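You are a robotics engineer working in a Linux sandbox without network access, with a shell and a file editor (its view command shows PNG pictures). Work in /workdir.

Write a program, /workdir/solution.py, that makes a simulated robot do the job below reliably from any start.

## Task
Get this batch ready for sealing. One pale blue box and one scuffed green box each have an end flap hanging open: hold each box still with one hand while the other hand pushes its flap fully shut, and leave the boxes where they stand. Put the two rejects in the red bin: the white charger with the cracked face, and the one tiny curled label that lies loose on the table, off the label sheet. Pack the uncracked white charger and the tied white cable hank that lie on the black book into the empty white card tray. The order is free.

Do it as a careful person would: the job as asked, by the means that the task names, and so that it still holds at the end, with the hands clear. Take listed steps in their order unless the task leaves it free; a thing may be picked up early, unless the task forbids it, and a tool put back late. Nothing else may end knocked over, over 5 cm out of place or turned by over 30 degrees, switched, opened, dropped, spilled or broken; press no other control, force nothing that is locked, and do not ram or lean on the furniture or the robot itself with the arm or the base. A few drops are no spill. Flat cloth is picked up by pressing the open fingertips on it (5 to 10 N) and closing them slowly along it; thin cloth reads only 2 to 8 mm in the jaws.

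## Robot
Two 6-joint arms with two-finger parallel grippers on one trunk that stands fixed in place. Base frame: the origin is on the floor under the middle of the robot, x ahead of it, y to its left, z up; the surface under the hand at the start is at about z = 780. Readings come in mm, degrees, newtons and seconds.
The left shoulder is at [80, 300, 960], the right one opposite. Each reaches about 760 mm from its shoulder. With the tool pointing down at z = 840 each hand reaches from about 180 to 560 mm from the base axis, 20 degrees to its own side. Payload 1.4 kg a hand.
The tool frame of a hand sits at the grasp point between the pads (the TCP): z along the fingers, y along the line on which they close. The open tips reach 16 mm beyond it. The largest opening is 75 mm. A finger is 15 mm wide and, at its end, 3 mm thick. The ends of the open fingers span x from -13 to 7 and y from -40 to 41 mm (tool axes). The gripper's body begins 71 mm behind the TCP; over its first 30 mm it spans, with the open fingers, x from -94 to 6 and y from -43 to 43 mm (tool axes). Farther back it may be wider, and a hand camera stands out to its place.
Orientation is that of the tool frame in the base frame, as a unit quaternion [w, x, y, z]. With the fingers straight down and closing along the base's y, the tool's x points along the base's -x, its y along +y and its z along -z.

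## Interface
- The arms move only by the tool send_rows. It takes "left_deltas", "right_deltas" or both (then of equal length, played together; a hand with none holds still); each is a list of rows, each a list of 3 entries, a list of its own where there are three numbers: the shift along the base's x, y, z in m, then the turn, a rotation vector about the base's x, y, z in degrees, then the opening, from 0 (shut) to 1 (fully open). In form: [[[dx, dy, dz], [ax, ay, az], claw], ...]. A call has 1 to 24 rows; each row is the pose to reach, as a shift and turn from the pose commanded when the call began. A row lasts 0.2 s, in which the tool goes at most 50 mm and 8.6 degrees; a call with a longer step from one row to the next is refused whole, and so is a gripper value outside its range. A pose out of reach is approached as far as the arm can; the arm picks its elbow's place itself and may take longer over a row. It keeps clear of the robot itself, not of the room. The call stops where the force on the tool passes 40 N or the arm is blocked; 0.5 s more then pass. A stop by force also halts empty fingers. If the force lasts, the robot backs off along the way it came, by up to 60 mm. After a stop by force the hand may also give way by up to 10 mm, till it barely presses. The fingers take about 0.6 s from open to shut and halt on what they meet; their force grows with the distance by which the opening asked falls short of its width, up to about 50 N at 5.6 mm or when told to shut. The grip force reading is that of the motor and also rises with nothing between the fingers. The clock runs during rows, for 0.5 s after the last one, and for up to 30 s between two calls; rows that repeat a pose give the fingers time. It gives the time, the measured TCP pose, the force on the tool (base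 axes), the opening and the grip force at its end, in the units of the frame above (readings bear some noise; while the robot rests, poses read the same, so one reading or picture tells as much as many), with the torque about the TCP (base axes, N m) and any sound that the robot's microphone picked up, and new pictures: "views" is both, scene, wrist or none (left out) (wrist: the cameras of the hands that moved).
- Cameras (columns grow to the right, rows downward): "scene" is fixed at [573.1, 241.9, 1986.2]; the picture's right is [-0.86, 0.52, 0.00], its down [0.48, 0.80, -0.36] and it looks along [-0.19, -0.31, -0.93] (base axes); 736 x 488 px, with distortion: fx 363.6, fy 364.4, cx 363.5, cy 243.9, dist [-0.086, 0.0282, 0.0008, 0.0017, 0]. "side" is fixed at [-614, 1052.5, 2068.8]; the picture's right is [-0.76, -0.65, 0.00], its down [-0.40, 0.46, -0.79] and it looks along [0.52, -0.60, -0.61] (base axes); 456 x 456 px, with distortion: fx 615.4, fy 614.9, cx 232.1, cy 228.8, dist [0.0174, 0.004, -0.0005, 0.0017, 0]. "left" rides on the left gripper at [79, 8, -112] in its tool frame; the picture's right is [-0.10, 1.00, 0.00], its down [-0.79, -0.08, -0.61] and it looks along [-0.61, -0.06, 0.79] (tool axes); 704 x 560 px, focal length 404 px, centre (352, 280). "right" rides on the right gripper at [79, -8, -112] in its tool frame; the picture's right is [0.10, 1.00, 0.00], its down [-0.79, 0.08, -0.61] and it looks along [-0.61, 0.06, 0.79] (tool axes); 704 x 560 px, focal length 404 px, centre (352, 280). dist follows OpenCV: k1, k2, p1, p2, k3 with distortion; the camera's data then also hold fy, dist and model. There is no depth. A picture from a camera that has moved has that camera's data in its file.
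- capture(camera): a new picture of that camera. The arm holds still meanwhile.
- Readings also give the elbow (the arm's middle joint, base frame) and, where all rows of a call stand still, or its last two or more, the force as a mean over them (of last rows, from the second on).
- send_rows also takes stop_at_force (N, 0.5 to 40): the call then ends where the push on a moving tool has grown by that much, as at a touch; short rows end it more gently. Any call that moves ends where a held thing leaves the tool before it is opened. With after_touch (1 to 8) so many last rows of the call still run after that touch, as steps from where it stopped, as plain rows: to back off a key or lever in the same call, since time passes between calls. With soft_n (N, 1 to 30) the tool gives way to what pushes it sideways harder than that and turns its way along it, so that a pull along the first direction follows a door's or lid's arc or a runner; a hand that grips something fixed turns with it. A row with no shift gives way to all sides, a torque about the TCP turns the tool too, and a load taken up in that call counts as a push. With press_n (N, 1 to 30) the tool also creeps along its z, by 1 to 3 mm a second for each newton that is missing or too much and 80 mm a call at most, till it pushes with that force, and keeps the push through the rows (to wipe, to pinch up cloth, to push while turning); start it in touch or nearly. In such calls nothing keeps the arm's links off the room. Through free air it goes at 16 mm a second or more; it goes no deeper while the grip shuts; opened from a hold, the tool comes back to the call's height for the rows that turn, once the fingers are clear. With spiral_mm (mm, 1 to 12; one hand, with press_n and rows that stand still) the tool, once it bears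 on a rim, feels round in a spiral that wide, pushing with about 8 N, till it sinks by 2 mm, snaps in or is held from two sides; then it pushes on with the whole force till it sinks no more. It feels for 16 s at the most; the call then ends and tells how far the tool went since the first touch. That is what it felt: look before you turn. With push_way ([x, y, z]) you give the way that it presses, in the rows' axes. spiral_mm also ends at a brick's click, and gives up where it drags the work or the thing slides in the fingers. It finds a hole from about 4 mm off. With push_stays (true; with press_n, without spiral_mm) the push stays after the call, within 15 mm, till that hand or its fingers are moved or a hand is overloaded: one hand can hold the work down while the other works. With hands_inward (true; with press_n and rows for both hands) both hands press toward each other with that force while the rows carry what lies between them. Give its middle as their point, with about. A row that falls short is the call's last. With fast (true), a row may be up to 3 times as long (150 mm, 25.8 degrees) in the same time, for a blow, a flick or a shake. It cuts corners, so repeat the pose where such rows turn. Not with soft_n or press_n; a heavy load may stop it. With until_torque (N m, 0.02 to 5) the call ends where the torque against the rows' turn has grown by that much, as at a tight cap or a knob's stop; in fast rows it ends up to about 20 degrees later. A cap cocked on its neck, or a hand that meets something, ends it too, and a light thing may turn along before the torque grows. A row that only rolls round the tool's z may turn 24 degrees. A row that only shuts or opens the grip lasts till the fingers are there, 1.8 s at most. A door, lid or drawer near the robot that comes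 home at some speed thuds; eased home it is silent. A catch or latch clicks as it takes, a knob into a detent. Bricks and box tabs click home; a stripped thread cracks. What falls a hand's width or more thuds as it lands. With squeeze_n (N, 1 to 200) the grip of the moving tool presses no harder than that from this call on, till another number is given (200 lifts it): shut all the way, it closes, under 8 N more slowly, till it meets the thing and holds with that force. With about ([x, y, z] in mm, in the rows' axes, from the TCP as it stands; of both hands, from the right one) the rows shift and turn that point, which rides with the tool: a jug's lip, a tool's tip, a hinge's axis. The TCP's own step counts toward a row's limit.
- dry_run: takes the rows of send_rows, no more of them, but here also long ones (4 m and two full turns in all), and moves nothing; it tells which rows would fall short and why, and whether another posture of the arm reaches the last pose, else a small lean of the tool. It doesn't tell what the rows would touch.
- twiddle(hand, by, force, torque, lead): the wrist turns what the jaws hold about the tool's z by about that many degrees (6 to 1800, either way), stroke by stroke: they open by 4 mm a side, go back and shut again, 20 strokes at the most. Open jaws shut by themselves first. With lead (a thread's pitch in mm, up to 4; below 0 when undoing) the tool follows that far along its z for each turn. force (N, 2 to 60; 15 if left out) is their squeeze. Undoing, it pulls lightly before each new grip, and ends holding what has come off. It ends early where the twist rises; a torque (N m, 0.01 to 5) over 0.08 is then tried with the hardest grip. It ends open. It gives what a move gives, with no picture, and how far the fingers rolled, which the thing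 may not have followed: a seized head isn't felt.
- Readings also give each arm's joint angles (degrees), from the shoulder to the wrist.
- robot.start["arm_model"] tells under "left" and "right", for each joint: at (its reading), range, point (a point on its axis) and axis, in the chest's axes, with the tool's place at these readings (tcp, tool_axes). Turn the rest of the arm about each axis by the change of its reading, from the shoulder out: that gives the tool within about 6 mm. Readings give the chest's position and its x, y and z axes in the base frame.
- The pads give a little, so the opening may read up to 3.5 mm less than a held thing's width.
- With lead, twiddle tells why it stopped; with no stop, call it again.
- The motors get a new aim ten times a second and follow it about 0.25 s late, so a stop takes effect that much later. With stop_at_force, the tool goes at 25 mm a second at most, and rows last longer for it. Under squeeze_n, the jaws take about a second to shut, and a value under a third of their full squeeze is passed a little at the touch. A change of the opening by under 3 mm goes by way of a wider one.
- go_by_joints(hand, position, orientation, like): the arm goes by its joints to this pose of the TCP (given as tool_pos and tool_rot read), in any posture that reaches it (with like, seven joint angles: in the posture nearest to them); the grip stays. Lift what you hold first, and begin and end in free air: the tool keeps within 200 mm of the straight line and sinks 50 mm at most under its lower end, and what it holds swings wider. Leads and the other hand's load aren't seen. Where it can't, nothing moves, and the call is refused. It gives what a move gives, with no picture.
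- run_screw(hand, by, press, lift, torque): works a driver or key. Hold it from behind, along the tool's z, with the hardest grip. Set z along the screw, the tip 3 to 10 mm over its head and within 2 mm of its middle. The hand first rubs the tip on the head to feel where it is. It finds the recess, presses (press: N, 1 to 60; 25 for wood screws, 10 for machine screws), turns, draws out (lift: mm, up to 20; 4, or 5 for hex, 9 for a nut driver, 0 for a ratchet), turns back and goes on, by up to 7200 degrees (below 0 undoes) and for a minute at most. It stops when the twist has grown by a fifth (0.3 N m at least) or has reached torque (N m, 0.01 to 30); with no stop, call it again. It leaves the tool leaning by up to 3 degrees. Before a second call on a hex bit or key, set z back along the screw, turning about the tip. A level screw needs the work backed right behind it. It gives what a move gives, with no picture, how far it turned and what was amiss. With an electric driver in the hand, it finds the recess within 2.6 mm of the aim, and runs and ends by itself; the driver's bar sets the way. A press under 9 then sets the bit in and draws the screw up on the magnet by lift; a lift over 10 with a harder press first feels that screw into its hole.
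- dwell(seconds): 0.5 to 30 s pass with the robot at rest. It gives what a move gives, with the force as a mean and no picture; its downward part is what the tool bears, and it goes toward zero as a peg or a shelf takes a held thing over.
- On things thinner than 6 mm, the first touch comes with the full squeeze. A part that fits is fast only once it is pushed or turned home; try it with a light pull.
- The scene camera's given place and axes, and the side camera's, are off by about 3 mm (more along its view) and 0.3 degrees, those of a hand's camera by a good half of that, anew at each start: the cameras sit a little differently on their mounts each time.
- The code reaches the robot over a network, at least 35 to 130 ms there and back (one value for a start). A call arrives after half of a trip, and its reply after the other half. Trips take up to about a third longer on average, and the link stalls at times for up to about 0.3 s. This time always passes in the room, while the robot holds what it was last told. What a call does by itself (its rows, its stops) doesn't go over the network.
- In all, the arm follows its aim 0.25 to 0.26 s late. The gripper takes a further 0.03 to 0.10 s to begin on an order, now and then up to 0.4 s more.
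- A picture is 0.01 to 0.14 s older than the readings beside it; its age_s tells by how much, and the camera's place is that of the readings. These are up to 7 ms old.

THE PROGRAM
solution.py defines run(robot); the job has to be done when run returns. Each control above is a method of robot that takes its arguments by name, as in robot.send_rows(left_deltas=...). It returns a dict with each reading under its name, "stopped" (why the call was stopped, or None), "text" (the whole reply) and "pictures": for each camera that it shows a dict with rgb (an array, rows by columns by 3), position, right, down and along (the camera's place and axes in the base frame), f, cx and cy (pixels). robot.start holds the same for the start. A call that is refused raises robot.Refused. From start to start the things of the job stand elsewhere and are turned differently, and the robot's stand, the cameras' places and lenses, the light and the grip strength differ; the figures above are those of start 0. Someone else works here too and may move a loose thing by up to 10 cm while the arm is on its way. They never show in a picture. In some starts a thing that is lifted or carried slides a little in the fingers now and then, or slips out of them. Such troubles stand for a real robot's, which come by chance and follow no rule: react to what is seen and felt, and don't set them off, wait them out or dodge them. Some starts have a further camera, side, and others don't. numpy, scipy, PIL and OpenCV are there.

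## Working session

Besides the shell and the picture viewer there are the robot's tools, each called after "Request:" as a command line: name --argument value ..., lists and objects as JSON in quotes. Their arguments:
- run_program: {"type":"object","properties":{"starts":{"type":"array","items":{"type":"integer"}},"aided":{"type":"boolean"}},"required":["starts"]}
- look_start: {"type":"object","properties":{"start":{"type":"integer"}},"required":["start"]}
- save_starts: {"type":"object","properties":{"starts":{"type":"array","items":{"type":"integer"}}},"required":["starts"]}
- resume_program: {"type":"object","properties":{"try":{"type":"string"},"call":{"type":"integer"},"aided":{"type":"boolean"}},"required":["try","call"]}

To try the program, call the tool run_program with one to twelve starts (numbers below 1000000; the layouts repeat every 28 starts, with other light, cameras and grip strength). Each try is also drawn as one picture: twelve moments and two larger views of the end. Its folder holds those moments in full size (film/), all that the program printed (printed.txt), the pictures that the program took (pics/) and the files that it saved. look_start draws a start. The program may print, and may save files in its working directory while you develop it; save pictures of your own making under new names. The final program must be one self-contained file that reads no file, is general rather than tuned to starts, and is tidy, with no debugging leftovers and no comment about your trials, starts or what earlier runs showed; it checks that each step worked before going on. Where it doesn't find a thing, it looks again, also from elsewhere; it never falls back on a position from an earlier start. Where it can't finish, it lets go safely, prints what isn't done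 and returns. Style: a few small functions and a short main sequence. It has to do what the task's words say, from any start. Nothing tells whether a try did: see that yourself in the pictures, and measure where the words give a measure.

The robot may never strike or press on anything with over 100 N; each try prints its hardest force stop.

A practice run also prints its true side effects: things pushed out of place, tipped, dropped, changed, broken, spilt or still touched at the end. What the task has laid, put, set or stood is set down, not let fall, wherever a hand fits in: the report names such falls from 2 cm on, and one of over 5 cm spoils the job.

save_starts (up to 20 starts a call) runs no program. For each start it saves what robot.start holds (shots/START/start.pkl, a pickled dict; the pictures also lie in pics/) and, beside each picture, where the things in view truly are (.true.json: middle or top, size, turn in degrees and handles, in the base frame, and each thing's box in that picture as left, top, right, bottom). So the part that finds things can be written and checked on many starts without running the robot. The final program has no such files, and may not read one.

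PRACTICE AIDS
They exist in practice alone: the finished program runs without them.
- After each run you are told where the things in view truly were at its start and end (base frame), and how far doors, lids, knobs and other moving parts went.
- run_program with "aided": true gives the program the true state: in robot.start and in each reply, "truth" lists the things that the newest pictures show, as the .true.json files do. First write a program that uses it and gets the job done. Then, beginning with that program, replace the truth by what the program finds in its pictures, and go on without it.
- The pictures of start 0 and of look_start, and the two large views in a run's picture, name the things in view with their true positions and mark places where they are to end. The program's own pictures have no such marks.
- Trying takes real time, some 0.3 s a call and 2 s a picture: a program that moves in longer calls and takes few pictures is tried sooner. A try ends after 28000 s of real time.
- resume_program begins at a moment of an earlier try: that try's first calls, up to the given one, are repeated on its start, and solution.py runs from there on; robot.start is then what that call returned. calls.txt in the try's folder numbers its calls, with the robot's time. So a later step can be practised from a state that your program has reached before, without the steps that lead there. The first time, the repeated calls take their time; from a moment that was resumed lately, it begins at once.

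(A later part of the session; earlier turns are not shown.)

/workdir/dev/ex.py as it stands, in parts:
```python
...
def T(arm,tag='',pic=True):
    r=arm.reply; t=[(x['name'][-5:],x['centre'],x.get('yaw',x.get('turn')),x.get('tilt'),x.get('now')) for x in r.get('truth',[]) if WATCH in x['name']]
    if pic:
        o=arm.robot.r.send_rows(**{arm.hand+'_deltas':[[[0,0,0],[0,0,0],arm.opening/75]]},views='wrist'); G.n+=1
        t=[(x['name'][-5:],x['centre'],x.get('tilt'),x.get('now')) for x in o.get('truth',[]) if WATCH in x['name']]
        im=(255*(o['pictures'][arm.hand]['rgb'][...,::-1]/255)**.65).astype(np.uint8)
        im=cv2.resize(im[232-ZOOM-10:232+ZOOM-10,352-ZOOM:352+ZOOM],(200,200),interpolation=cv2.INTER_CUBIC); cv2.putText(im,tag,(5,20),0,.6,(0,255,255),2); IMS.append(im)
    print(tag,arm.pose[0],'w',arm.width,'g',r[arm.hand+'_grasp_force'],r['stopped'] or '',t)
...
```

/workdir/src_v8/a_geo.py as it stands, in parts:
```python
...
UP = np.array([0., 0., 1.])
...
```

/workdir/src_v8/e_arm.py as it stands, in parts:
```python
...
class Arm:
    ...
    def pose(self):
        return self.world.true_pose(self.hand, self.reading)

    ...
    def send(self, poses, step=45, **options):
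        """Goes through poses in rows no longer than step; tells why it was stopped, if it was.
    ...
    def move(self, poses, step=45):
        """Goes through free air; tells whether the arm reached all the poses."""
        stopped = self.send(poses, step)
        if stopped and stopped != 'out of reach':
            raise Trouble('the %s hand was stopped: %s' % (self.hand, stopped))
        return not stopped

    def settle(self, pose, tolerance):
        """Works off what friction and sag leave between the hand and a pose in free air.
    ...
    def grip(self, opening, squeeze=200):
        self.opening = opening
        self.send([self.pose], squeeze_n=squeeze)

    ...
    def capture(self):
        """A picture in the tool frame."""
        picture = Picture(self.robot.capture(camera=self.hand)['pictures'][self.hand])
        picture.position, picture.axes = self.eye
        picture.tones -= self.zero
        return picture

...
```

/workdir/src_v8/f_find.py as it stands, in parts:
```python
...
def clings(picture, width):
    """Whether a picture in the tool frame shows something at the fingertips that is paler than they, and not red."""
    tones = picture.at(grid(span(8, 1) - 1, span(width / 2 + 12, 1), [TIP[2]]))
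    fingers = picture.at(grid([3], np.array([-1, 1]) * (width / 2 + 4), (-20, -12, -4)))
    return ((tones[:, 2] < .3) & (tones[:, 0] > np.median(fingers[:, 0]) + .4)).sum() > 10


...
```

Request:
resume_program --try "057_start147" --call 95 --aided true

```text
start 147: the program ran to its end; ended at 235 s after 11 calls; force stops 0; side effects: label stray is still touched; label stray end is still touched; picture: runs/058_start147/film.png
truly, at the start (base frame, mm): unsealed speaker box middle [520.0, -160.0, 811.0], turned -90.0 degrees; flap of the unsealed speaker box middle [429.0, -160.0, 801.0], turned to 51.4 degrees (shut 0.0, open 70.0); scuffed charger box middle [370.0, 10.0, 799.0], turned 0.0 degrees; flap of the scuffed charger box middle [370.0, -78.0, 802.0], turned to 47.6 degrees (shut 0.0, open 70.0); cracked wall charger middle [521.0, -322.0, 793.0], turned -5.0 degrees; reject bin top [452.0, -576.0, 784.0], turned 146.0 degrees; curled stray label middle [430.0, -300.0, 780.0], turned -90.0 degrees; wall charger middle [486.0, 349.0, 806.0], turned 170.0 degrees; card tray inside top [577.0, 113.0, 782.0], turned -94.0 degrees; tied cable hank middle [518.0, 254.0, 801.0], turned -89.0 degrees; tally book middle [500.0, 320.0, 786.0], turned 0.0 degrees; pocket speaker middle [526.0, -160.0, 805.0], turned -90.0 degrees; rear flap of the scuffed charger box middle [370.0, 84.0, 796.0], turned to 0.0 degrees (shut 0.0, open 70.0); flap of the sealed charger box marked c middle [652.0, -271.0, 832.0], turned to 0.0 degrees (shut 0.0, open 70.0); seal label middle [646.0, -269.0, 811.0], turned 97.0 degrees; seal label middle [648.0, -258.0, 820.0], turned -83.0 degrees
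truly, at the end (base frame, mm): unsealed speaker box middle [520.0, -160.0, 811.0], turned -90.0 degrees; flap of the unsealed speaker box middle [429.0, -160.0, 801.0], turned to 51.4 degrees (shut 0.0, open 70.0); scuffed charger box middle [370.0, 10.0, 799.0], turned 0.0 degrees; flap of the scuffed charger box middle [370.0, -78.0, 802.0], turned to 47.6 degrees (shut 0.0, open 70.0); cracked wall charger middle [521.0, -322.0, 793.0], turned -5.0 degrees; reject bin top [452.0, -576.0, 784.0], turned 146.0 degrees; curled stray label middle [418.0, -582.0, 832.0], turned -123.0 degrees; wall charger middle [486.0, 349.0, 806.0], turned 170.0 degrees; card tray inside top [577.0, 113.0, 782.0], turned -94.0 degrees; tied cable hank middle [518.0, 254.0, 801.0], turned -89.0 degrees; curled stray label end middle [422.0, -584.0, 837.0], turned to 74.3 degrees (shut 0.0, open 90.0); reject bin middle [452.0, -576.0, 842.0], turned 146.0 degrees; flap of the loosely sealed speaker box middle [657.0, -472.0, 874.0], turned to -0.0 degrees (shut 0.0, open 70.0); seal end of the sealed speaker box marked f middle [661.0, -382.0, 903.0], turned to 90.0 degrees (shut 0.0, open 90.0); loosely sealed speaker box middle [722.0, -466.0, 872.0], turned -85.0 degrees; sealed speaker box marked e middle [723.0, -460.0, 811.0], turned -84.0 degrees
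truly, parts that move: flap of the unsealed speaker box turns from 0 (shut) to 70 (open) degrees: 51.4 at the start, 51.4 to 51.4 on the way, 51.4 at the end; flap of the scuffed charger box turns from 0 (shut) to 70 (open) degrees: 47.6 at the start, 47.6 to 47.6 on the way, 47.6 at the end; rear flap of the scuffed charger box turns from 0 (shut) to 70 (open) degrees: 0 at the start, 0 to 0 on the way, 0 at the end; flap of the sealed charger box marked c turns from 0 (shut) to 70 (open) degrees: 0 at the start, 0 to 0 on the way, 0 at the end; seal end of the sealed charger box marked b turns from 0 (shut) to 90 (open) degrees: 90.3 at the start, 90.3 to 90.3 on the way, 90.3 at the end; seal end of the sealed speaker box marked f turns from 0 (shut) to 90 (open) degrees: 90 at the start, 90 to 90 on the way, 90 at the end; end of the label in the first column of the first  turns from 0 (shut) to 90 (open) degrees: -0 at the start, -0 to -0 on the way, -0 at the end; end of the label in the first column of the second turns from 0 (shut) to 90 (open) degrees: 0 at the start, 0 to 0 on the way, 0 at the end
start [ 445.  -592.   846.4] w 31.9 g 0.1  [('label', [423.0, -586.0, 831.0], 166, None), ('l end', [428.0, -588.0, 837.0], None, 74.4)]
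w12 [ 445.5 -592.   846.6] w 12.1 g 0.0  [('label', [432.0, -592.0, 831.0], 166, None), ('l end', [436.0, -594.0, 837.0], None, 74.4)]
down [ 448.5 -594.2  806. ] w 12.1 g 0.0  [('label', [436.0, -594.0, 791.0], 165, None), ('l end', [440.0, -596.0, 797.0], None, 74.3)]
[-0.2, -0.7, 1.3]
open [ 447.7 -593.6  803.5] w 48.0 g 0.1  [('label', [420.0, -583.0, 788.0], 165, None), ('l end', [424.0, -585.0, 793.0], None, 74.4)]
up [ 446.6 -592.6  847.5] w 48.0 g 0.0  [('label', [418.0, -582.0, 832.0], 167, None), ('l end', [422.0, -584.0, 837.0], None, 74.3)]
True
```

```bash
cd /workdir/dev; cat > b.py <<'EOF'
def body(robot, left, right, world):
    arm = right; p, R = arm.pose; floor = np.r_[p[:2], 801.]
    arm.grip(12)
    arm.move([(floor + 4 * UP, R)], 8); arm.settle((floor + 4 * UP, R), 3); T(arm, 'low')
    arm.send([(floor - 22 * UP, R)], 4.5); T(arm, 'down')
    print(arm.reply['right_ft_force'])
    arm.grip(48); T(arm, 'open')
    arm.move([(floor + 45 * UP, R)], 8); arm.settle((floor + 45 * UP, R), 6); T(arm, 'up')
    print(clings(arm.capture(), arm.width))
EOF
python3 ex.py 057_start147 95 b.py
```

```text
(no output)
```

Request:
resume_program --try "057_start147" --call 95 --aided true

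```text
start 147: the program ran to its end; ended at 236 s after 12 calls; force stops 0; side effects: label stray is still touched; label stray end is still touched; picture: runs/059_start147/film.png
truly, at the start (base frame, mm): unsealed speaker box middle [520.0, -160.0, 811.0], turned -90.0 degrees; flap of the unsealed speaker box middle [429.0, -160.0, 801.0], turned to 51.4 degrees (shut 0.0, open 70.0); scuffed charger box middle [370.0, 10.0, 799.0], turned 0.0 degrees; flap of the scuffed charger box middle [370.0, -78.0, 802.0], turned to 47.6 degrees (shut 0.0, open 70.0); cracked wall charger middle [521.0, -322.0, 793.0], turned -5.0 degrees; reject bin top [452.0, -576.0, 784.0], turned 146.0 degrees; curled stray label middle [430.0, -300.0, 780.0], turned -90.0 degrees; wall charger middle [486.0, 349.0, 806.0], turned 170.0 degrees; card tray inside top [577.0, 113.0, 782.0], turned -94.0 degrees; tied cable hank middle [518.0, 254.0, 801.0], turned -89.0 degrees; tally book middle [500.0, 320.0, 786.0], turned 0.0 degrees; pocket speaker middle [526.0, -160.0, 805.0], turned -90.0 degrees; rear flap of the scuffed charger box middle [370.0, 84.0, 796.0], turned to 0.0 degrees (shut 0.0, open 70.0); flap of the sealed charger box marked c middle [652.0, -271.0, 832.0], turned to 0.0 degrees (shut 0.0, open 70.0); seal label middle [646.0, -269.0, 811.0], turned 97.0 degrees; seal label middle [648.0, -258.0, 820.0], turned -83.0 degrees
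truly, at the end (base frame, mm): unsealed speaker box middle [520.0, -160.0, 811.0], turned -90.0 degrees; flap of the unsealed speaker box middle [429.0, -160.0, 801.0], turned to 51.4 degrees (shut 0.0, open 70.0); scuffed charger box middle [370.0, 10.0, 799.0], turned 0.0 degrees; flap of the scuffed charger box middle [370.0, -78.0, 802.0], turned to 47.6 degrees (shut 0.0, open 70.0); cracked wall charger middle [521.0, -322.0, 793.0], turned -5.0 degrees; reject bin top [464.0, -587.0, 784.0], turned 147.0 degrees; curled stray label middle [419.0, -578.0, 830.0], turned -123.0 degrees; wall charger middle [486.0, 349.0, 806.0], turned 170.0 degrees; card tray inside top [577.0, 113.0, 782.0], turned -94.0 degrees; tied cable hank middle [518.0, 254.0, 801.0], turned -89.0 degrees; curled stray label end middle [423.0, -580.0, 836.0], turned to 77.1 degrees (shut 0.0, open 90.0); reject bin middle [464.0, -587.0, 842.0], turned 147.0 degrees; seal end of the sealed speaker box marked f middle [661.0, -382.0, 903.0], turned to 90.0 degrees (shut 0.0, open 90.0); loosely sealed speaker box middle [722.0, -466.0, 872.0], turned -85.0 degrees; sealed speaker box marked e middle [723.0, -460.0, 811.0], turned -84.0 degrees; sealed speaker box marked f middle [723.0, -376.0, 872.0], turned -86.0 degrees
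truly, parts that move: flap of the unsealed speaker box turns from 0 (shut) to 70 (open) degrees: 51.4 at the start, 51.4 to 51.4 on the way, 51.4 at the end; flap of the scuffed charger box turns from 0 (shut) to 70 (open) degrees: 47.6 at the start, 47.6 to 47.6 on the way, 47.6 at the end; rear flap of the scuffed charger box turns from 0 (shut) to 70 (open) degrees: 0 at the start, 0 to 0 on the way, 0 at the end; flap of the sealed charger box marked c turns from 0 (shut) to 70 (open) degrees: 0 at the start, 0 to 0 on the way, 0 at the end; curled stray label end turns from 0 (shut) to 90 (open) degrees: 74.4 at the start, 74.4 to 77.1 on the way, 77.1 at the end; flap of the loosely sealed speaker box turns from 0 (shut) to 70 (open) degrees: -0 at the start, -0 to -0 on the way, -0 at the end; seal end of the sealed speaker box marked f turns from 0 (shut) to 90 (open) degrees: 90 at the start, 90 to 90 on the way, 90 at the end
low [ 444.3 -590.9  802.6] w 12.1 g 0.0  [('label', [430.0, -591.0, 788.0], 167, None), ('l end', [435.0, -593.0, 793.0], None, 74.6)]
down [ 443.6 -592.1  798.6] w 11.9 g 0.0  [('label', [431.0, -591.0, 785.0], 175, None), ('l end', [435.0, -594.0, 790.0], None, 75.3)]
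[-2.0, 1.2, 6.8]
open [ 447.5 -597.7  799.2] w 47.7 g 0.0  [('label', [420.0, -588.0, 785.0], 172, None), ('l end', [425.0, -590.0, 790.0], None, 76.3)]
up [ 447.5 -588.7  846. ] w 47.7 g 0.1  [('label', [419.0, -578.0, 830.0], 167, None), ('l end', [423.0, -580.0, 836.0], None, 77.1)]
True
```

```bash
cd /workdir/dev; cat > b.py <<'EOF'
def body(robot, left, right, world):
    arm = right; p, R = arm.pose
    T(arm, 'start')
    arm.grip(7); T(arm, 'w7')
    arm.send([(p - 6 * UP, R)], 4.5); T(arm, 'd6')
    arm.send([(arm.pose[0] - 14 * UP, R)], 4.5); T(arm, 'down')
    print(arm.reply['right_ft_force'])
    arm.grip(32); T(arm, 'open')
    arm.move([(p + 45 * UP, R)], 8); arm.settle((p + 45 * UP, R), 6); T(arm, 'up')
    print(clings(arm.capture(), arm.width))
EOF
python3 ex.py 057_start147 62 b.py; for s in 141 144 146 153 154 165 166; do echo $s $(awk '/> set_down right bin/{f=1} f&&/=lower/{print prev; exit} {prev=$0}' ../runs/057_start$s/log.txt | cut -c1-50) $(grep -m1 "plan_set_down right bin" ../runs/057_start$s/log.txt | cut -c48-); done
```

```text
141 60 180.1 r 1 [ 567.3 -620.2 809.5] err [-0. ] head -148 tilt -10 lean 16 w 32 cost 36 slack 2 2.9s
144 66 184.9 r 1 [ 480.1 -646.5 809.5] err [ 0.7 ] head 54 tilt -10 lean -16 w 32 cost 15 slack 15 3.6s
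146 66 181.4 r 1 [ 534.3 -643.3 808.8] err [-0.7 ] head -108 tilt 40 lean 16 w 32 cost 21 slack 16 3.7s
153 62 179.7 r 1 [ 618.1 -507.4 810.6] err [-0.1 ] head 94 tilt -10 lean -16 w 32 cost 19 slack 7 2.9s
154 59 174.2 r 1 [ 479.1 -448.7 805.7] err [ 1.3 ] head 70 tilt -10 lean 0 w 32 cost 7 slack 9 2.6s
165 65 181.3 r 1 [ 361.5 -480. 806.9] err [ 0.9 ] head -2 tilt 20 lean 0 w 32 cost 4 slack 30 1.7s
166 58 176.2 r 1 [ 522.6 -521.1 805.8] err [-0.7 ] head 74 tilt -10 lean 0 w 32 cost 7 slack 6 2.5s
```

Request:
resume_program --try "057_start147" --call 62 --aided true

```text
start 147: the program ran to its end; ended at 193 s after 13 calls; force stops 0; side effects: none; picture: runs/060_start147/film.png
truly, at the start (base frame, mm): unsealed speaker box middle [520.0, -160.0, 811.0], turned -90.0 degrees; flap of the unsealed speaker box middle [429.0, -160.0, 801.0], turned to 51.4 degrees (shut 0.0, open 70.0); scuffed charger box middle [370.0, 10.0, 799.0], turned 0.0 degrees; flap of the scuffed charger box middle [370.0, -78.0, 802.0], turned to 47.6 degrees (shut 0.0, open 70.0); cracked wall charger middle [521.0, -322.0, 793.0], turned -5.0 degrees; reject bin top [452.0, -576.0, 784.0], turned 146.0 degrees; curled stray label middle [430.0, -300.0, 780.0], turned -90.0 degrees; wall charger middle [486.0, 349.0, 806.0], turned 170.0 degrees; card tray inside top [577.0, 113.0, 782.0], turned -94.0 degrees; tied cable hank middle [518.0, 254.0, 801.0], turned -89.0 degrees; tally book middle [500.0, 320.0, 786.0], turned 0.0 degrees; pocket speaker middle [526.0, -160.0, 805.0], turned -90.0 degrees; rear flap of the scuffed charger box middle [370.0, 84.0, 796.0], turned to 0.0 degrees (shut 0.0, open 70.0); flap of the sealed charger box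 marked c middle [652.0, -271.0, 832.0], turned to 0.0 degrees (shut 0.0, open 70.0); seal label middle [646.0, -269.0, 811.0], turned 97.0 degrees; seal label middle [648.0, -258.0, 820.0], turned -83.0 degrees
truly, at the end (base frame, mm): unsealed speaker box middle [520.0, -160.0, 811.0], turned -90.0 degrees; flap of the unsealed speaker box middle [429.0, -160.0, 801.0], turned to 51.4 degrees (shut 0.0, open 70.0); scuffed charger box middle [370.0, 10.0, 799.0], turned 0.0 degrees; flap of the scuffed charger box middle [370.0, -78.0, 802.0], turned to 47.6 degrees (shut 0.0, open 70.0); cracked wall charger middle [521.0, -322.0, 793.0], turned -5.0 degrees; reject bin top [452.0, -576.0, 784.0], turned 146.0 degrees; curled stray label middle [434.0, -594.0, 784.0], turned -109.0 degrees; wall charger middle [486.0, 349.0, 806.0], turned 170.0 degrees; card tray inside top [577.0, 113.0, 782.0], turned -94.0 degrees; tied cable hank middle [518.0, 254.0, 801.0], turned -89.0 degrees; reject bin middle [452.0, -576.0, 842.0], turned 146.0 degrees; curled stray label end middle [440.0, -596.0, 789.0], turned to 79.1 degrees (shut 0.0, open 90.0); flap of the loosely sealed speaker box middle [657.0, -472.0, 874.0], turned to -0.0 degrees (shut 0.0, open 70.0); seal end of the sealed speaker box marked f middle [661.0, -382.0, 903.0], turned to 90.0 degrees (shut 0.0, open 90.0); loosely sealed speaker box middle [722.0, -466.0, 872.0], turned -85.0 degrees; sealed speaker box marked e middle [723.0, -460.0, 811.0], turned -84.0 degrees
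truly, parts that move: flap of the unsealed speaker box turns from 0 (shut) to 70 (open) degrees: 51.4 at the start, 51.4 to 51.4 on the way, 51.4 at the end; flap of the scuffed charger box turns from 0 (shut) to 70 (open) degrees: 47.6 at the start, 47.6 to 47.6 on the way, 47.6 at the end; rear flap of the scuffed charger box turns from 0 (shut) to 70 (open) degrees: 0 at the start, 0 to 0 on the way, 0 at the end; flap of the sealed charger box marked c turns from 0 (shut) to 70 (open) degrees: 0 at the start, 0 to 0 on the way, 0 at the end; seal end of the sealed charger box marked b turns from 0 (shut) to 90 (open) degrees: 90.3 at the start, 90.3 to 90.3 on the way, 90.3 at the end; seal end of the sealed speaker box marked f turns from 0 (shut) to 90 (open) degrees: 90 at the start, 90 to 90 on the way, 90 at the end; end of the label in the first column of the first  turns from 0 (shut) to 90 (open) degrees: -0 at the start, -0 to -0 on the way, -0 at the end; end of the label in the first column of the second turns from 0 (shut) to 90 (open) degrees: 0 at the start, 0 to 0 on the way, 0 at the end
start [ 445.5 -592.8  806.2] w 0.0 g 55.1  [('label', [437.0, -596.0, 789.0], 146, None)]
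w7 [ 444.8 -592.4  803.9] w 5.9 g 0.0  [('label', [436.0, -595.0, 784.0], 180, None), ('l end', [441.0, -597.0, 789.0], None, 79.1)]
d6 [ 444.5 -592.5  800.8] w 5.9 g 0.0  [('label', [436.0, -595.0, 784.0], 180, None), ('l end', [441.0, -597.0, 789.0], None, 79.1)]
down [ 444.  -593.   799.1] w 5.9 g 0.3  [('label', [436.0, -595.0, 784.0], 180, None), ('l end', [441.0, -597.0, 789.0], None, 79.1)]
[3.1, -0.9, 5.9]
open [ 443.1 -591.9  800.3] w 31.9 g 0.0  [('label', [434.0, -594.0, 784.0], 180, None), ('l end', [440.0, -596.0, 789.0], None, 79.1)]
up [ 446.  -592.4  850.5] w 31.9 g 0.0  [('label', [434.0, -594.0, 784.0], 180, None), ('l end', [440.0, -596.0, 789.0], None, 79.1)]
False
```

```bash
cd /workdir; wc -c src/*.py; cat src/g_job.py; cat dev/b.py
```

```text
12671 src/a_geo.py
11224 src/b_vis.py
11611 src/c_est.py
16916 src/d_plan.py
 7663 src/e_arm.py
 9754 src/f_find.py
10228 src/g_job.py
80067 total
# ---------------------------------------------------------------- the jobs

def follow(plan, before, after):
    """A plan carried along with its thing from one place to another."""
    spin = rot('z', after[2] - before[2])
    return plan._replace(poses=[(spin @ (position - (*before[:2], 0)) + (*after[:2], 0), spin @ axes)
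                                for position, axes in plan.poses])


def approach(arm, name, planner):
    """Goes over a thing and looks, anew if it has moved; gives a plan that fits its place."""
    places = arm.world.places
    for _ in range(4):
        before, plan = places[name], planner()
        arm.travel(plan.poses[0], plan.width)
        if not sight(arm, name):
            search(arm, name)
        elif apart(before, places[name]) < 9:
            return follow(plan, before, places[name])
    raise Trouble('the %s does not show at one place' % name)


def close_in(arm, name, plan):
    """Comes down to just over a thing and aims once more."""
    before = arm.world.places[name]
    arm.way_down = plan.poses[:2]
    arm.move(plan.poses[:2], 10)
    arm.settle(plan.poses[1], 4)
    if not sight(arm, name, close=True) or apart(before, arm.world.places[name]) > 9:
        raise Trouble('the %s is no longer where it was' % name)
    return follow(plan, before, arm.world.places[name])


def lower(arm, plan):
    """Comes down the last part of a plan till the hand is held up; gives the height still to go."""
    arm.way_down = plan.poses
    for pose in plan.poses[2:]:
        if arm.creep(pose, -UP, 28, stop_at_force=22) > 6:
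            break
    return arm.pose[0][2] - plan.poses[-1][0][2]


def taken(arm, name, plan):
    """The thing as it sits in the shut jaws, squared and centred by them."""
    position, axes = arm.pose
    origin, own = (arm.world.point(name) - position) @ axes, axes.T @ rot('z', arm.world.places[name][2])
    across_jaws = own[:, abs(own[1]).argmax()]
    square = turn(np.degrees(np.cross(across_jaws, (0, np.sign(across_jaws[1]), 0))))
    middle = own[:, 2] * size(name)[2] / 2
    return Load(name, (origin + middle) * (1, 0, 1) - square @ middle, square @ own, plan)


def pinch(arm, pose):
    """Shuts the fingers on the label at just the right height: gently, unless it has stuck to the table."""
    arm.settle(pose, (2.5, 2.5, 1.3))
    if abs(arm.pose[0][2] - pose[0][2]) > 2.5:
        raise Trouble('the fingertips do not come to the height of the label')
    arm.grip(0, 200 if arm.world.stuck else 2)


def pick_up(arm, name, container):
    world = arm.world
    plan = approach(arm, name, lambda: plan_grasp(arm, name, tilt_for(world, arm.hand, container)))
    plan = close_in(arm, name, plan)
    if lower(arm, plan) > 6:
        raise Trouble('the fingers met something over the %s' % name)
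    if 'label' in name:
        pinch(arm, plan.poses[-1])
    else:
        arm.grip(0)
    if not -13 < arm.width - GRIP_WIDTH[name] < 9:
        arm.grip(plan.width)
        world.lose(name, world.places[name])
        raise Trouble('the jaws did not close on the %s' % name)
    arm.load = taken(arm, name, plan)
    place = world.places.pop(name)
    arm.leave()
    if stayed_behind(world, arm.look(), name, place):
        arm.load, world.stuck = None, True
        raise Trouble('the %s stayed behind' % name)


def wipe_off(arm, load):
    """A label may cling to a pad: the open fingers touch the ground, and take it again if it still does."""
    position, axes = arm.pose
    arm.send([(position - 11 * UP, axes)], 4.5)
    arm.move([(position + 45 * UP, axes)], 8)
    arm.settle((position + 45 * UP, axes), 6)
    if clings(arm.capture(), arm.width):
        arm.grip(0, 2)
        arm.load = load
        raise Trouble('the label clings to a finger')


def let_go(arm, width):
    (position, axes), load = arm.pose, arm.load
    arm.load = None
    arm.grip(width)
    if 'label' in load.name:
        wipe_off(arm, load)
    arm.world.put(load.name, (*(position + axes @ load.origin)[:2], azimuth(axes @ load.axes[:, 0])))
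    arm.leave()


def set_down(arm, container):
    plan = approach(arm, container, lambda: plan_set_down(arm, container))
    plan = close_in(arm, container, plan)
    if lower(arm, plan) > 13:
        search(arm, container)
        raise Trouble('the hand met something over the %s' % container)
    let_go(arm, plan.width)


def check_inside(arm, name, container):
    """Looks for a thing in its container, from where the hand is and then from a better place."""
    world = arm.world
    if not lies_there(world, arm.look(), name, container):
        arm.travel(plan_view(arm, world.point(name)), 75)
        if not lies_there(world, arm.look(), name, container):
            world.lose(name, world.places[name])
            raise Trouble('the %s does not show in the %s' % (name, container))


def put_back(arm):
    """Sets what a hand still holds down where it was taken."""
    plan = arm.load.plan
    arm.travel(plan.poses[0])
    arm.move(plan.poses[:2], 10)
    lower(arm, plan)
    let_go(arm, plan.width)


def carry(arm, thing, container):
    world = arm.world
    if container not in world.places:
        search(arm, container)
    known = [arm.load.name] if arm.load else [form for form in FORMS[thing] if form in world.places]
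    name = known[0] if known else search(arm, *FORMS[thing])
    if not world.holds(container, name):
        if not arm.load:
            pick_up(arm, name, container)
        set_down(arm, container)
    check_inside(arm, name, container)


def room_for(arm, plan):
    return swept(arm, plan.poses[:2] + plan.poses[2::4], plan.width)


def roles(arms, name):
    """The arm that pushes a flap, and the room that it leaves to the one that holds the box."""
    options = []
    for pusher, hold_first in itertools.product(arms, (False, True)):
        holder = pusher.other
        with suppress(Trouble):
            spared = room_for(holder, plan_hold(holder, name)) if hold_first else None
            push = plan_push(pusher, name, spared)
            hold = plan_hold(holder, name, room_for(pusher, push))
            options.append((push.cost + hold.cost, pusher, room_for(holder, hold)))
    if not options:
        raise Trouble('the two hands do not fit at the %s' % name)
    return min(options, key=lambda option: option[0])[1:]


def hold_down(arm, name, other):
    """Presses on a box's top and keeps the push."""
    _, (position, axes), beyond = close_in(arm, name, approach(arm, name, lambda: plan_hold(arm, name, other))).poses
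    touch = position - HOVER * UP, axes
    arm.press(touch, beyond)
    if abs(arm.pose[0][2] - touch[0][2]) > 8 or arm.reply[arm.hand + '_ft_force'][2] < 5 or not arm.preload:
        raise Trouble('the %s hand does not bear on the %s' % (arm.hand, name))


def push_home(arm, name, plan):
    """Pushes a flap along its arc till the box holds the fingers up, and draws back."""
    inward = rot('z', arm.world.places[name][2])[:, 1]
    for part in np.array_split(range(2, len(plan.poses)), 5):
        if not arm.other.preload:
            raise Trouble('the %s is no longer held' % name)
        arm.move([plan.poses[i] for i in part], 5)
    position, axes = plan.poses[-1]
    short = arm.creep((position + 6 * inward, axes), inward, 25)
    arm.settle((position - 15 * inward + 5 * UP, axes), 9)
    arm.leave()
    if short > 10:
        raise Trouble('the flap of the %s did not go home' % name)


def shut_flap(arms, name):
    world = arms[0].world
    if name not in world.places:
        search(arms[0], name)
    park(*arms)
    pusher, spared = roles(arms, name)
    holder = pusher.other
    plan = approach(pusher, name, lambda: plan_push(pusher, name, spared))
    before = world.places[name]
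    hold_down(holder, name, room_for(pusher, plan))
    if apart(before, world.places[name]) > 9:
        raise Trouble('the %s has moved' % name)
    push_home(pusher, name, close_in(pusher, name, follow(plan, before, world.places[name])))
    world.flaps[name] = 0
    world.forget(world.slot[name], .95)
    shut = shows_shut(world, pusher.look(), name)
    holder.leave()
    if not shut:
        world.flaps[name] = HANGING
        raise Trouble('the flap of the %s does not show shut' % name)


def attempt(arms, job, *arguments):
    """Tries a job a few times, and ends with empty hands; tells what went wrong, if it failed."""
    for _ in range(4):
        try:
            return job(*arguments)
        except (Trouble, arms[0].robot.Refused) as trouble:
            reason = trouble
        for arm in sorted(arms, key=lambda arm: arm.preload is not None):
            with suppress(Trouble):
                arm.leave()
        if isinstance(reason, Missing):
            break
    for arm in arms:
        if arm.load:
            with suppress(Trouble):
                put_back(arm)
    return reason


def get_to_know(robot, left, right):
    """Clears the view, finds the things and learns the arms' errors."""
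    world = left.world
    for arm in (left, right):
        arm.rise(95)
    park(left, right)
    picture = overview(robot, world)
    first = survey(left)
    for name in ('charger', 'hank') * ('book' in world.places):
        find(world, first, name, around(world.places['book'], 130))
    find(world, picture, 'cracked charger', TABLE_AREA)
    park(left)
    survey(right)


def run(robot):
    world = World()
    arms = left, right = Arm(robot, world, 'left'), Arm(robot, world, 'right')
    left.other, right.other = right, left
    get_to_know(robot, left, right)
    jobs = {'bin the label': (carry, right, 'label', 'bin'),
            'bin the cracked charger': (carry, right, 'cracked charger', 'bin'),
            'pack the charger': (carry, left, 'charger', 'tray'),
            'pack the hank': (carry, left, 'hank', 'tray'),
            'shut the blue box': (shut_flap, arms, 'blue box'),
            'shut the green box': (shut_flap, arms, 'green box')}
    undone = dict.fromkeys(jobs, 'not begun')
    for _ in range(2):
        undone = {task: reason for task in undone if (reason := attempt(arms, *jobs[task]))}
    park(left, right)
    for task, reason in undone.items():
        print('Not done: %s, since %s.' % (task, reason))
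def body(robot, left, right, world):
    arm = right; p, R = arm.pose
    T(arm, 'start')
    arm.grip(7); T(arm, 'w7')
    arm.send([(p - 6 * UP, R)], 4.5); T(arm, 'd6')
    arm.send([(arm.pose[0] - 14 * UP, R)], 4.5); T(arm, 'down')
    print(arm.reply['right_ft_force'])
    arm.grip(32); T(arm, 'open')
    arm.move([(p + 45 * UP, R)], 8); arm.settle((p + 45 * UP, R), 6); T(arm, 'up')
    print(clings(arm.capture(), arm.width))
```

```bash
cd /workdir; cat src/e_arm.py; cat dev/ex.py; cat dev/mk.sh
```

```text
# ---------------------------------------------------------------- moving

class Arm:
    """One arm with its camera. It is given true poses and sends the rows that lead there."""

    def __init__(self, robot, world, hand):
        self.robot, self.world, self.hand = robot, world, hand
        self.other, self.load, self.opening, self.zero = None, None, 75, np.zeros(3)
        self.way_down, self.preload, self.berth = [], None, 2
        self.note(robot.start)
        picture, (position, axes) = Picture(robot.start['pictures'][hand]), self.reading
        self.eye = (picture.position - position) @ axes, axes.T @ picture.axes
        self.seen_from = self.reading

    def note(self, reply):
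        w, x, y, z = reply[self.hand + '_tool_rot']
        self.reading = np.array(reply[self.hand + '_tool_pos']), Rotation.from_quat([x, y, z, w]).as_matrix()
        self.width, self.reply = reply[self.hand + '_width'], reply

    @property
    def pose(self):
        return self.world.true_pose(self.hand, self.reading)

    def coords(self, pose):
        return arm_coords(self.hand, *self.world.reading(self.hand, pose))

    def posed(self, coords):
        return self.world.true_pose(self.hand, arm_pose(self.hand, coords))

    def send(self, poses, step=45, **options):
        """Goes through poses in rows no longer than step; tells why it was stopped, if it was.

        A stop ends the pressing of both arms.
        """
        path = [self.reading]
        for pose in poses:
            (position, axes), goal = path[-1], self.world.reading(self.hand, pose)
            shift, spin = goal[0] - position, turn_between(axes, goal[1])
            count = int(max(norm(shift) / step, norm(spin) / 8)) + 1
            path += [(position + shift * k / count, turn(spin * k / count) @ axes) for k in range(1, count + 1)]
        for first in range(0, len(path) - 1, 24):
            position, axes = path[first]
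            rows = [[((p - position) / 1000).tolist(), turn_between(axes, a).tolist(), self.opening / 75]
                    for p, a in path[first + 1:first + 25]]
            reply = self.robot.send_rows(**{self.hand + '_deltas': rows}, **options)
            self.note(reply)
            self.other.note(reply)
            self.check_load()
            if 'the other arm' in reply['text']:
                self.berth = self.other.berth = min(self.berth + 4, 18)
            if reply['stopped'] or 'out of reach' in reply['text']:
                self.preload = self.other.preload = None
                return reply['stopped'] or 'out of reach'
        return None

    def check_load(self):
        if self.load and (self.width < GRIP_WIDTH[self.load.name] - 13 or 'left the tool' in self.reply['text']):
            name, self.load = self.load.name, None
            self.world.lose(name, self.pose[0])
            raise Trouble('the %s slipped from the fingers' % name)

    def move(self, poses, step=45):
        """Goes through free air; tells whether the arm reached all the poses."""
        stopped = self.send(poses, step)
        if stopped and stopped != 'out of reach':
            raise Trouble('the %s hand was stopped: %s' % (self.hand, stopped))
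        return not stopped

    def settle(self, pose, tolerance):
        """Works off what friction and sag leave between the hand and a pose in free air.

        The tolerance is one number, or one for each axis.
        """
        for _ in range(6):
            near = norm((self.pose[0] - pose[0]) / tolerance) < 1
            if near and norm(turn_between(self.pose[1], pose[1])) < np.max(tolerance) or not self.move([pose], 20):
                break
        if norm(self.pose[0] - pose[0]) > 20:
            raise Trouble('the %s hand does not get there' % self.hand)

    def creep(self, pose, way, give, **options):
        """Goes on to a pose along a way till the hand lags by give; tells how far it stays short.

        Once the hand bears on something, it only pushes straight on.
        """
        lag, limit = 0, np.inf
        for _ in range(5):
            short = way @ (pose[0] - self.pose[0])
            step = np.clip(short, 0, limit)
            position, axes = self.pose if lag > 7 else (pose[0] - short * way, pose[1])
            stopped = self.send([(position + step * way, axes)], 4.5, **options)
            miss = pose[0] - self.pose[0]
            lag, limit = lag + step - short + way @ miss + 15 * bool(stopped), 8
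            if lag > give or (way @ miss < 1.8 and (lag > 7 or norm(np.cross(way, miss)) < 1.8)):
                break
        return way @ miss

    def travel(self, goal, opening=None):
        """Goes over everything to a pose. An empty hand takes the given opening on the way."""
        self.leave()
        if opening is not None and not self.load:
            self.opening = opening
        for _ in range(3):
            if self.move(zip(*plan_route(self, goal, max(self.width, self.opening)))):
                return self.settle(goal, 6)
        if norm(self.pose[0] - goal[0]) > 20:
            raise Trouble('the %s hand does not get there' % self.hand)

    def press(self, touch, beyond):
        """Bears on what it touches in one pose by asking for one beyond it, till it leaves."""
        self.preload = touch[0] - beyond[0], touch[1] @ inverse(beyond[1])
        self.move([touch, beyond, beyond], 5)

    def leave(self):
        """Eases off and goes back up the way that the hand came down, stop by stop."""
        if self.preload:
            (shift, spin), self.preload = self.preload, None
            self.move([(self.pose[0] + shift, spin @ self.pose[1])], 6)
        while self.way_down:
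            *self.way_down, pose = self.way_down
            if pose[0][2] > self.pose[0][2] + 12:
                self.move([pose], 8)
                self.settle(pose, 6)

    def grip(self, opening, squeeze=200):
        self.opening = opening
        self.send([self.pose], squeeze_n=squeeze)

    def rise(self, height):
        position, axes = self.pose
        self.move([self.posed(within_reach(self.coords((position + height * UP, axes))))], 15)

    def park(self):
        goal = self.posed((80 * SIDE[self.hand], 270, 190, 10, 0, 0))
        if norm(goal[0] - self.pose[0]) > 30:
            self.travel(goal)

    def capture(self):
        """A picture in the tool frame."""
        picture = Picture(self.robot.capture(camera=self.hand)['pictures'][self.hand])
        picture.position, picture.axes = self.eye
        picture.tones -= self.zero
        return picture

    def frame(self, picture, reading):
        """Sets a picture into the room, the hand blanked out; gives its camera's pose for any error."""
        def aim(error):
            position, axes = corrected(self.hand, reading, error)
            return position + axes @ self.eye[0], axes @ self.eye[1]

        picture.position, picture.axes = self.eye
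        for hull in hand_hulls(self.width):
            picture.blank(hull, 4)
        if self.load:
            picture.blank(corners(self.load), 14)
        self.world.arm_moved(self.hand, self.seen_from, reading)
        self.seen_from = reading
        picture.position, picture.axes = aim(self.world.state[self.world.slot[self.hand]])
        return aim

    def look(self):
        """A new picture, after learning from the landmarks in it."""
        picture = self.capture()
        self.world.observe(picture, self.hand, self.frame(picture, self.reading))
        return picture


def park(*arms):
    """Takes the arms out to their sides, whichever can go first."""
    for arm in arms * 2:
        with suppress(Trouble):
            arm.park()
"""python3 ex.py RUN LOOKN body.py : solution.py = sol + wrap + restored state + body(robot, left, right, world)"""
import sys,pickle,base64
from sol import *
run,n,body=sys.argv[1],int(sys.argv[2]),sys.argv[3]
L=pickle.load(open('/workdir/runs/%s/looks.pkl'%run,'rb'))
l=[x for x in L if x['n']<=n][-1]
arms={x['cam']:{k:x['arm'][k] for k in('zero','eye')} for x in L if x['arm']}
w={k:v for k,v in l['world'].items() if k in('state','cov','places','bases','flaps')}
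blob=base64.b64encode(pickle.dumps((w,arms))).decode()
src=open('sol.py').read()+open('wrap.py').read()+'''
import base64
def T(arm,tag='',pic=True):
    r=arm.reply; t=[(x['name'][-5:],x['centre'],x.get('yaw',x.get('turn')),x.get('tilt'),x.get('now')) for x in r.get('truth',[]) if WATCH in x['name']]
    if pic:
        o=arm.robot.r.send_rows(**{arm.hand+'_deltas':[[[0,0,0],[0,0,0],arm.opening/75]]},views='wrist'); G.n+=1
        t=[(x['name'][-5:],x['centre'],x.get('tilt'),x.get('now')) for x in o.get('truth',[]) if WATCH in x['name']]
        im=(255*(o['pictures'][arm.hand]['rgb'][...,::-1]/255)**.65).astype(np.uint8)
        im=cv2.resize(im[232-ZOOM-10:232+ZOOM-10,352-ZOOM:352+ZOOM],(200,200),interpolation=cv2.INTER_CUBIC); cv2.putText(im,tag,(5,20),0,.6,(0,255,255),2); IMS.append(im)
    print(tag,arm.pose[0],'w',arm.width,'g',r[arm.hand+'_grasp_force'],r['stopped'] or '',t)
IMS=[]; WATCH='stray'; ZOOM=90
def run(robot):
    robot=Proxy(robot); w,eyes=pickle.loads(base64.b64decode(%r)); world=World(); world.__dict__.update(w); arms=[]
    start=robot.start if 'left_tool_pos' in robot.start else robot.r.dwell(seconds=.5)
    for h in('left','right'):
        a=Arm.__new__(Arm); a.robot,a.world,a.hand=robot,world,h; a.load=None; a.way_down,a.preload,a.berth=[],None,2; a.note(start); a.opening=a.width
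        a.eye,a.zero=eyes[h]['eye'],eyes[h]['zero']; a.seen_from=a.reading; arms.append(a)
    arms[0].other,arms[1].other=arms[::-1]
    try: body(robot,*arms,world)
    except Exception: print(traceback.format_exc()[-900:])
    if IMS:
        ims=IMS+[0*IMS[0]]*(-len(IMS)%%8); cv2.imwrite('x.png',np.vstack([np.hstack(ims[i:i+8]) for i in range(0,len(ims),8)]))
    for l in G.looks:
        if l['arm'] and l['arm']['load']: l['arm']['load'] = tuple(l['arm']['load'])[:3] + (None,)
    pickle.dump(G.looks, open('looks.pkl', 'wb'))
'''%blob+open(body).read()
open('/workdir/solution.py','w').write(src)
cd /workdir/src; python3 -c "
import glob
open('/workdir/dev/sol.py','w').write('\n\n'.join(open(f).read().rstrip('\n')+'\n' for f in sorted(glob.glob('[a-z]_*.py'))))"
cat /workdir/dev/sol.py /workdir/dev/wrap.py > /workdir/solution.py
```

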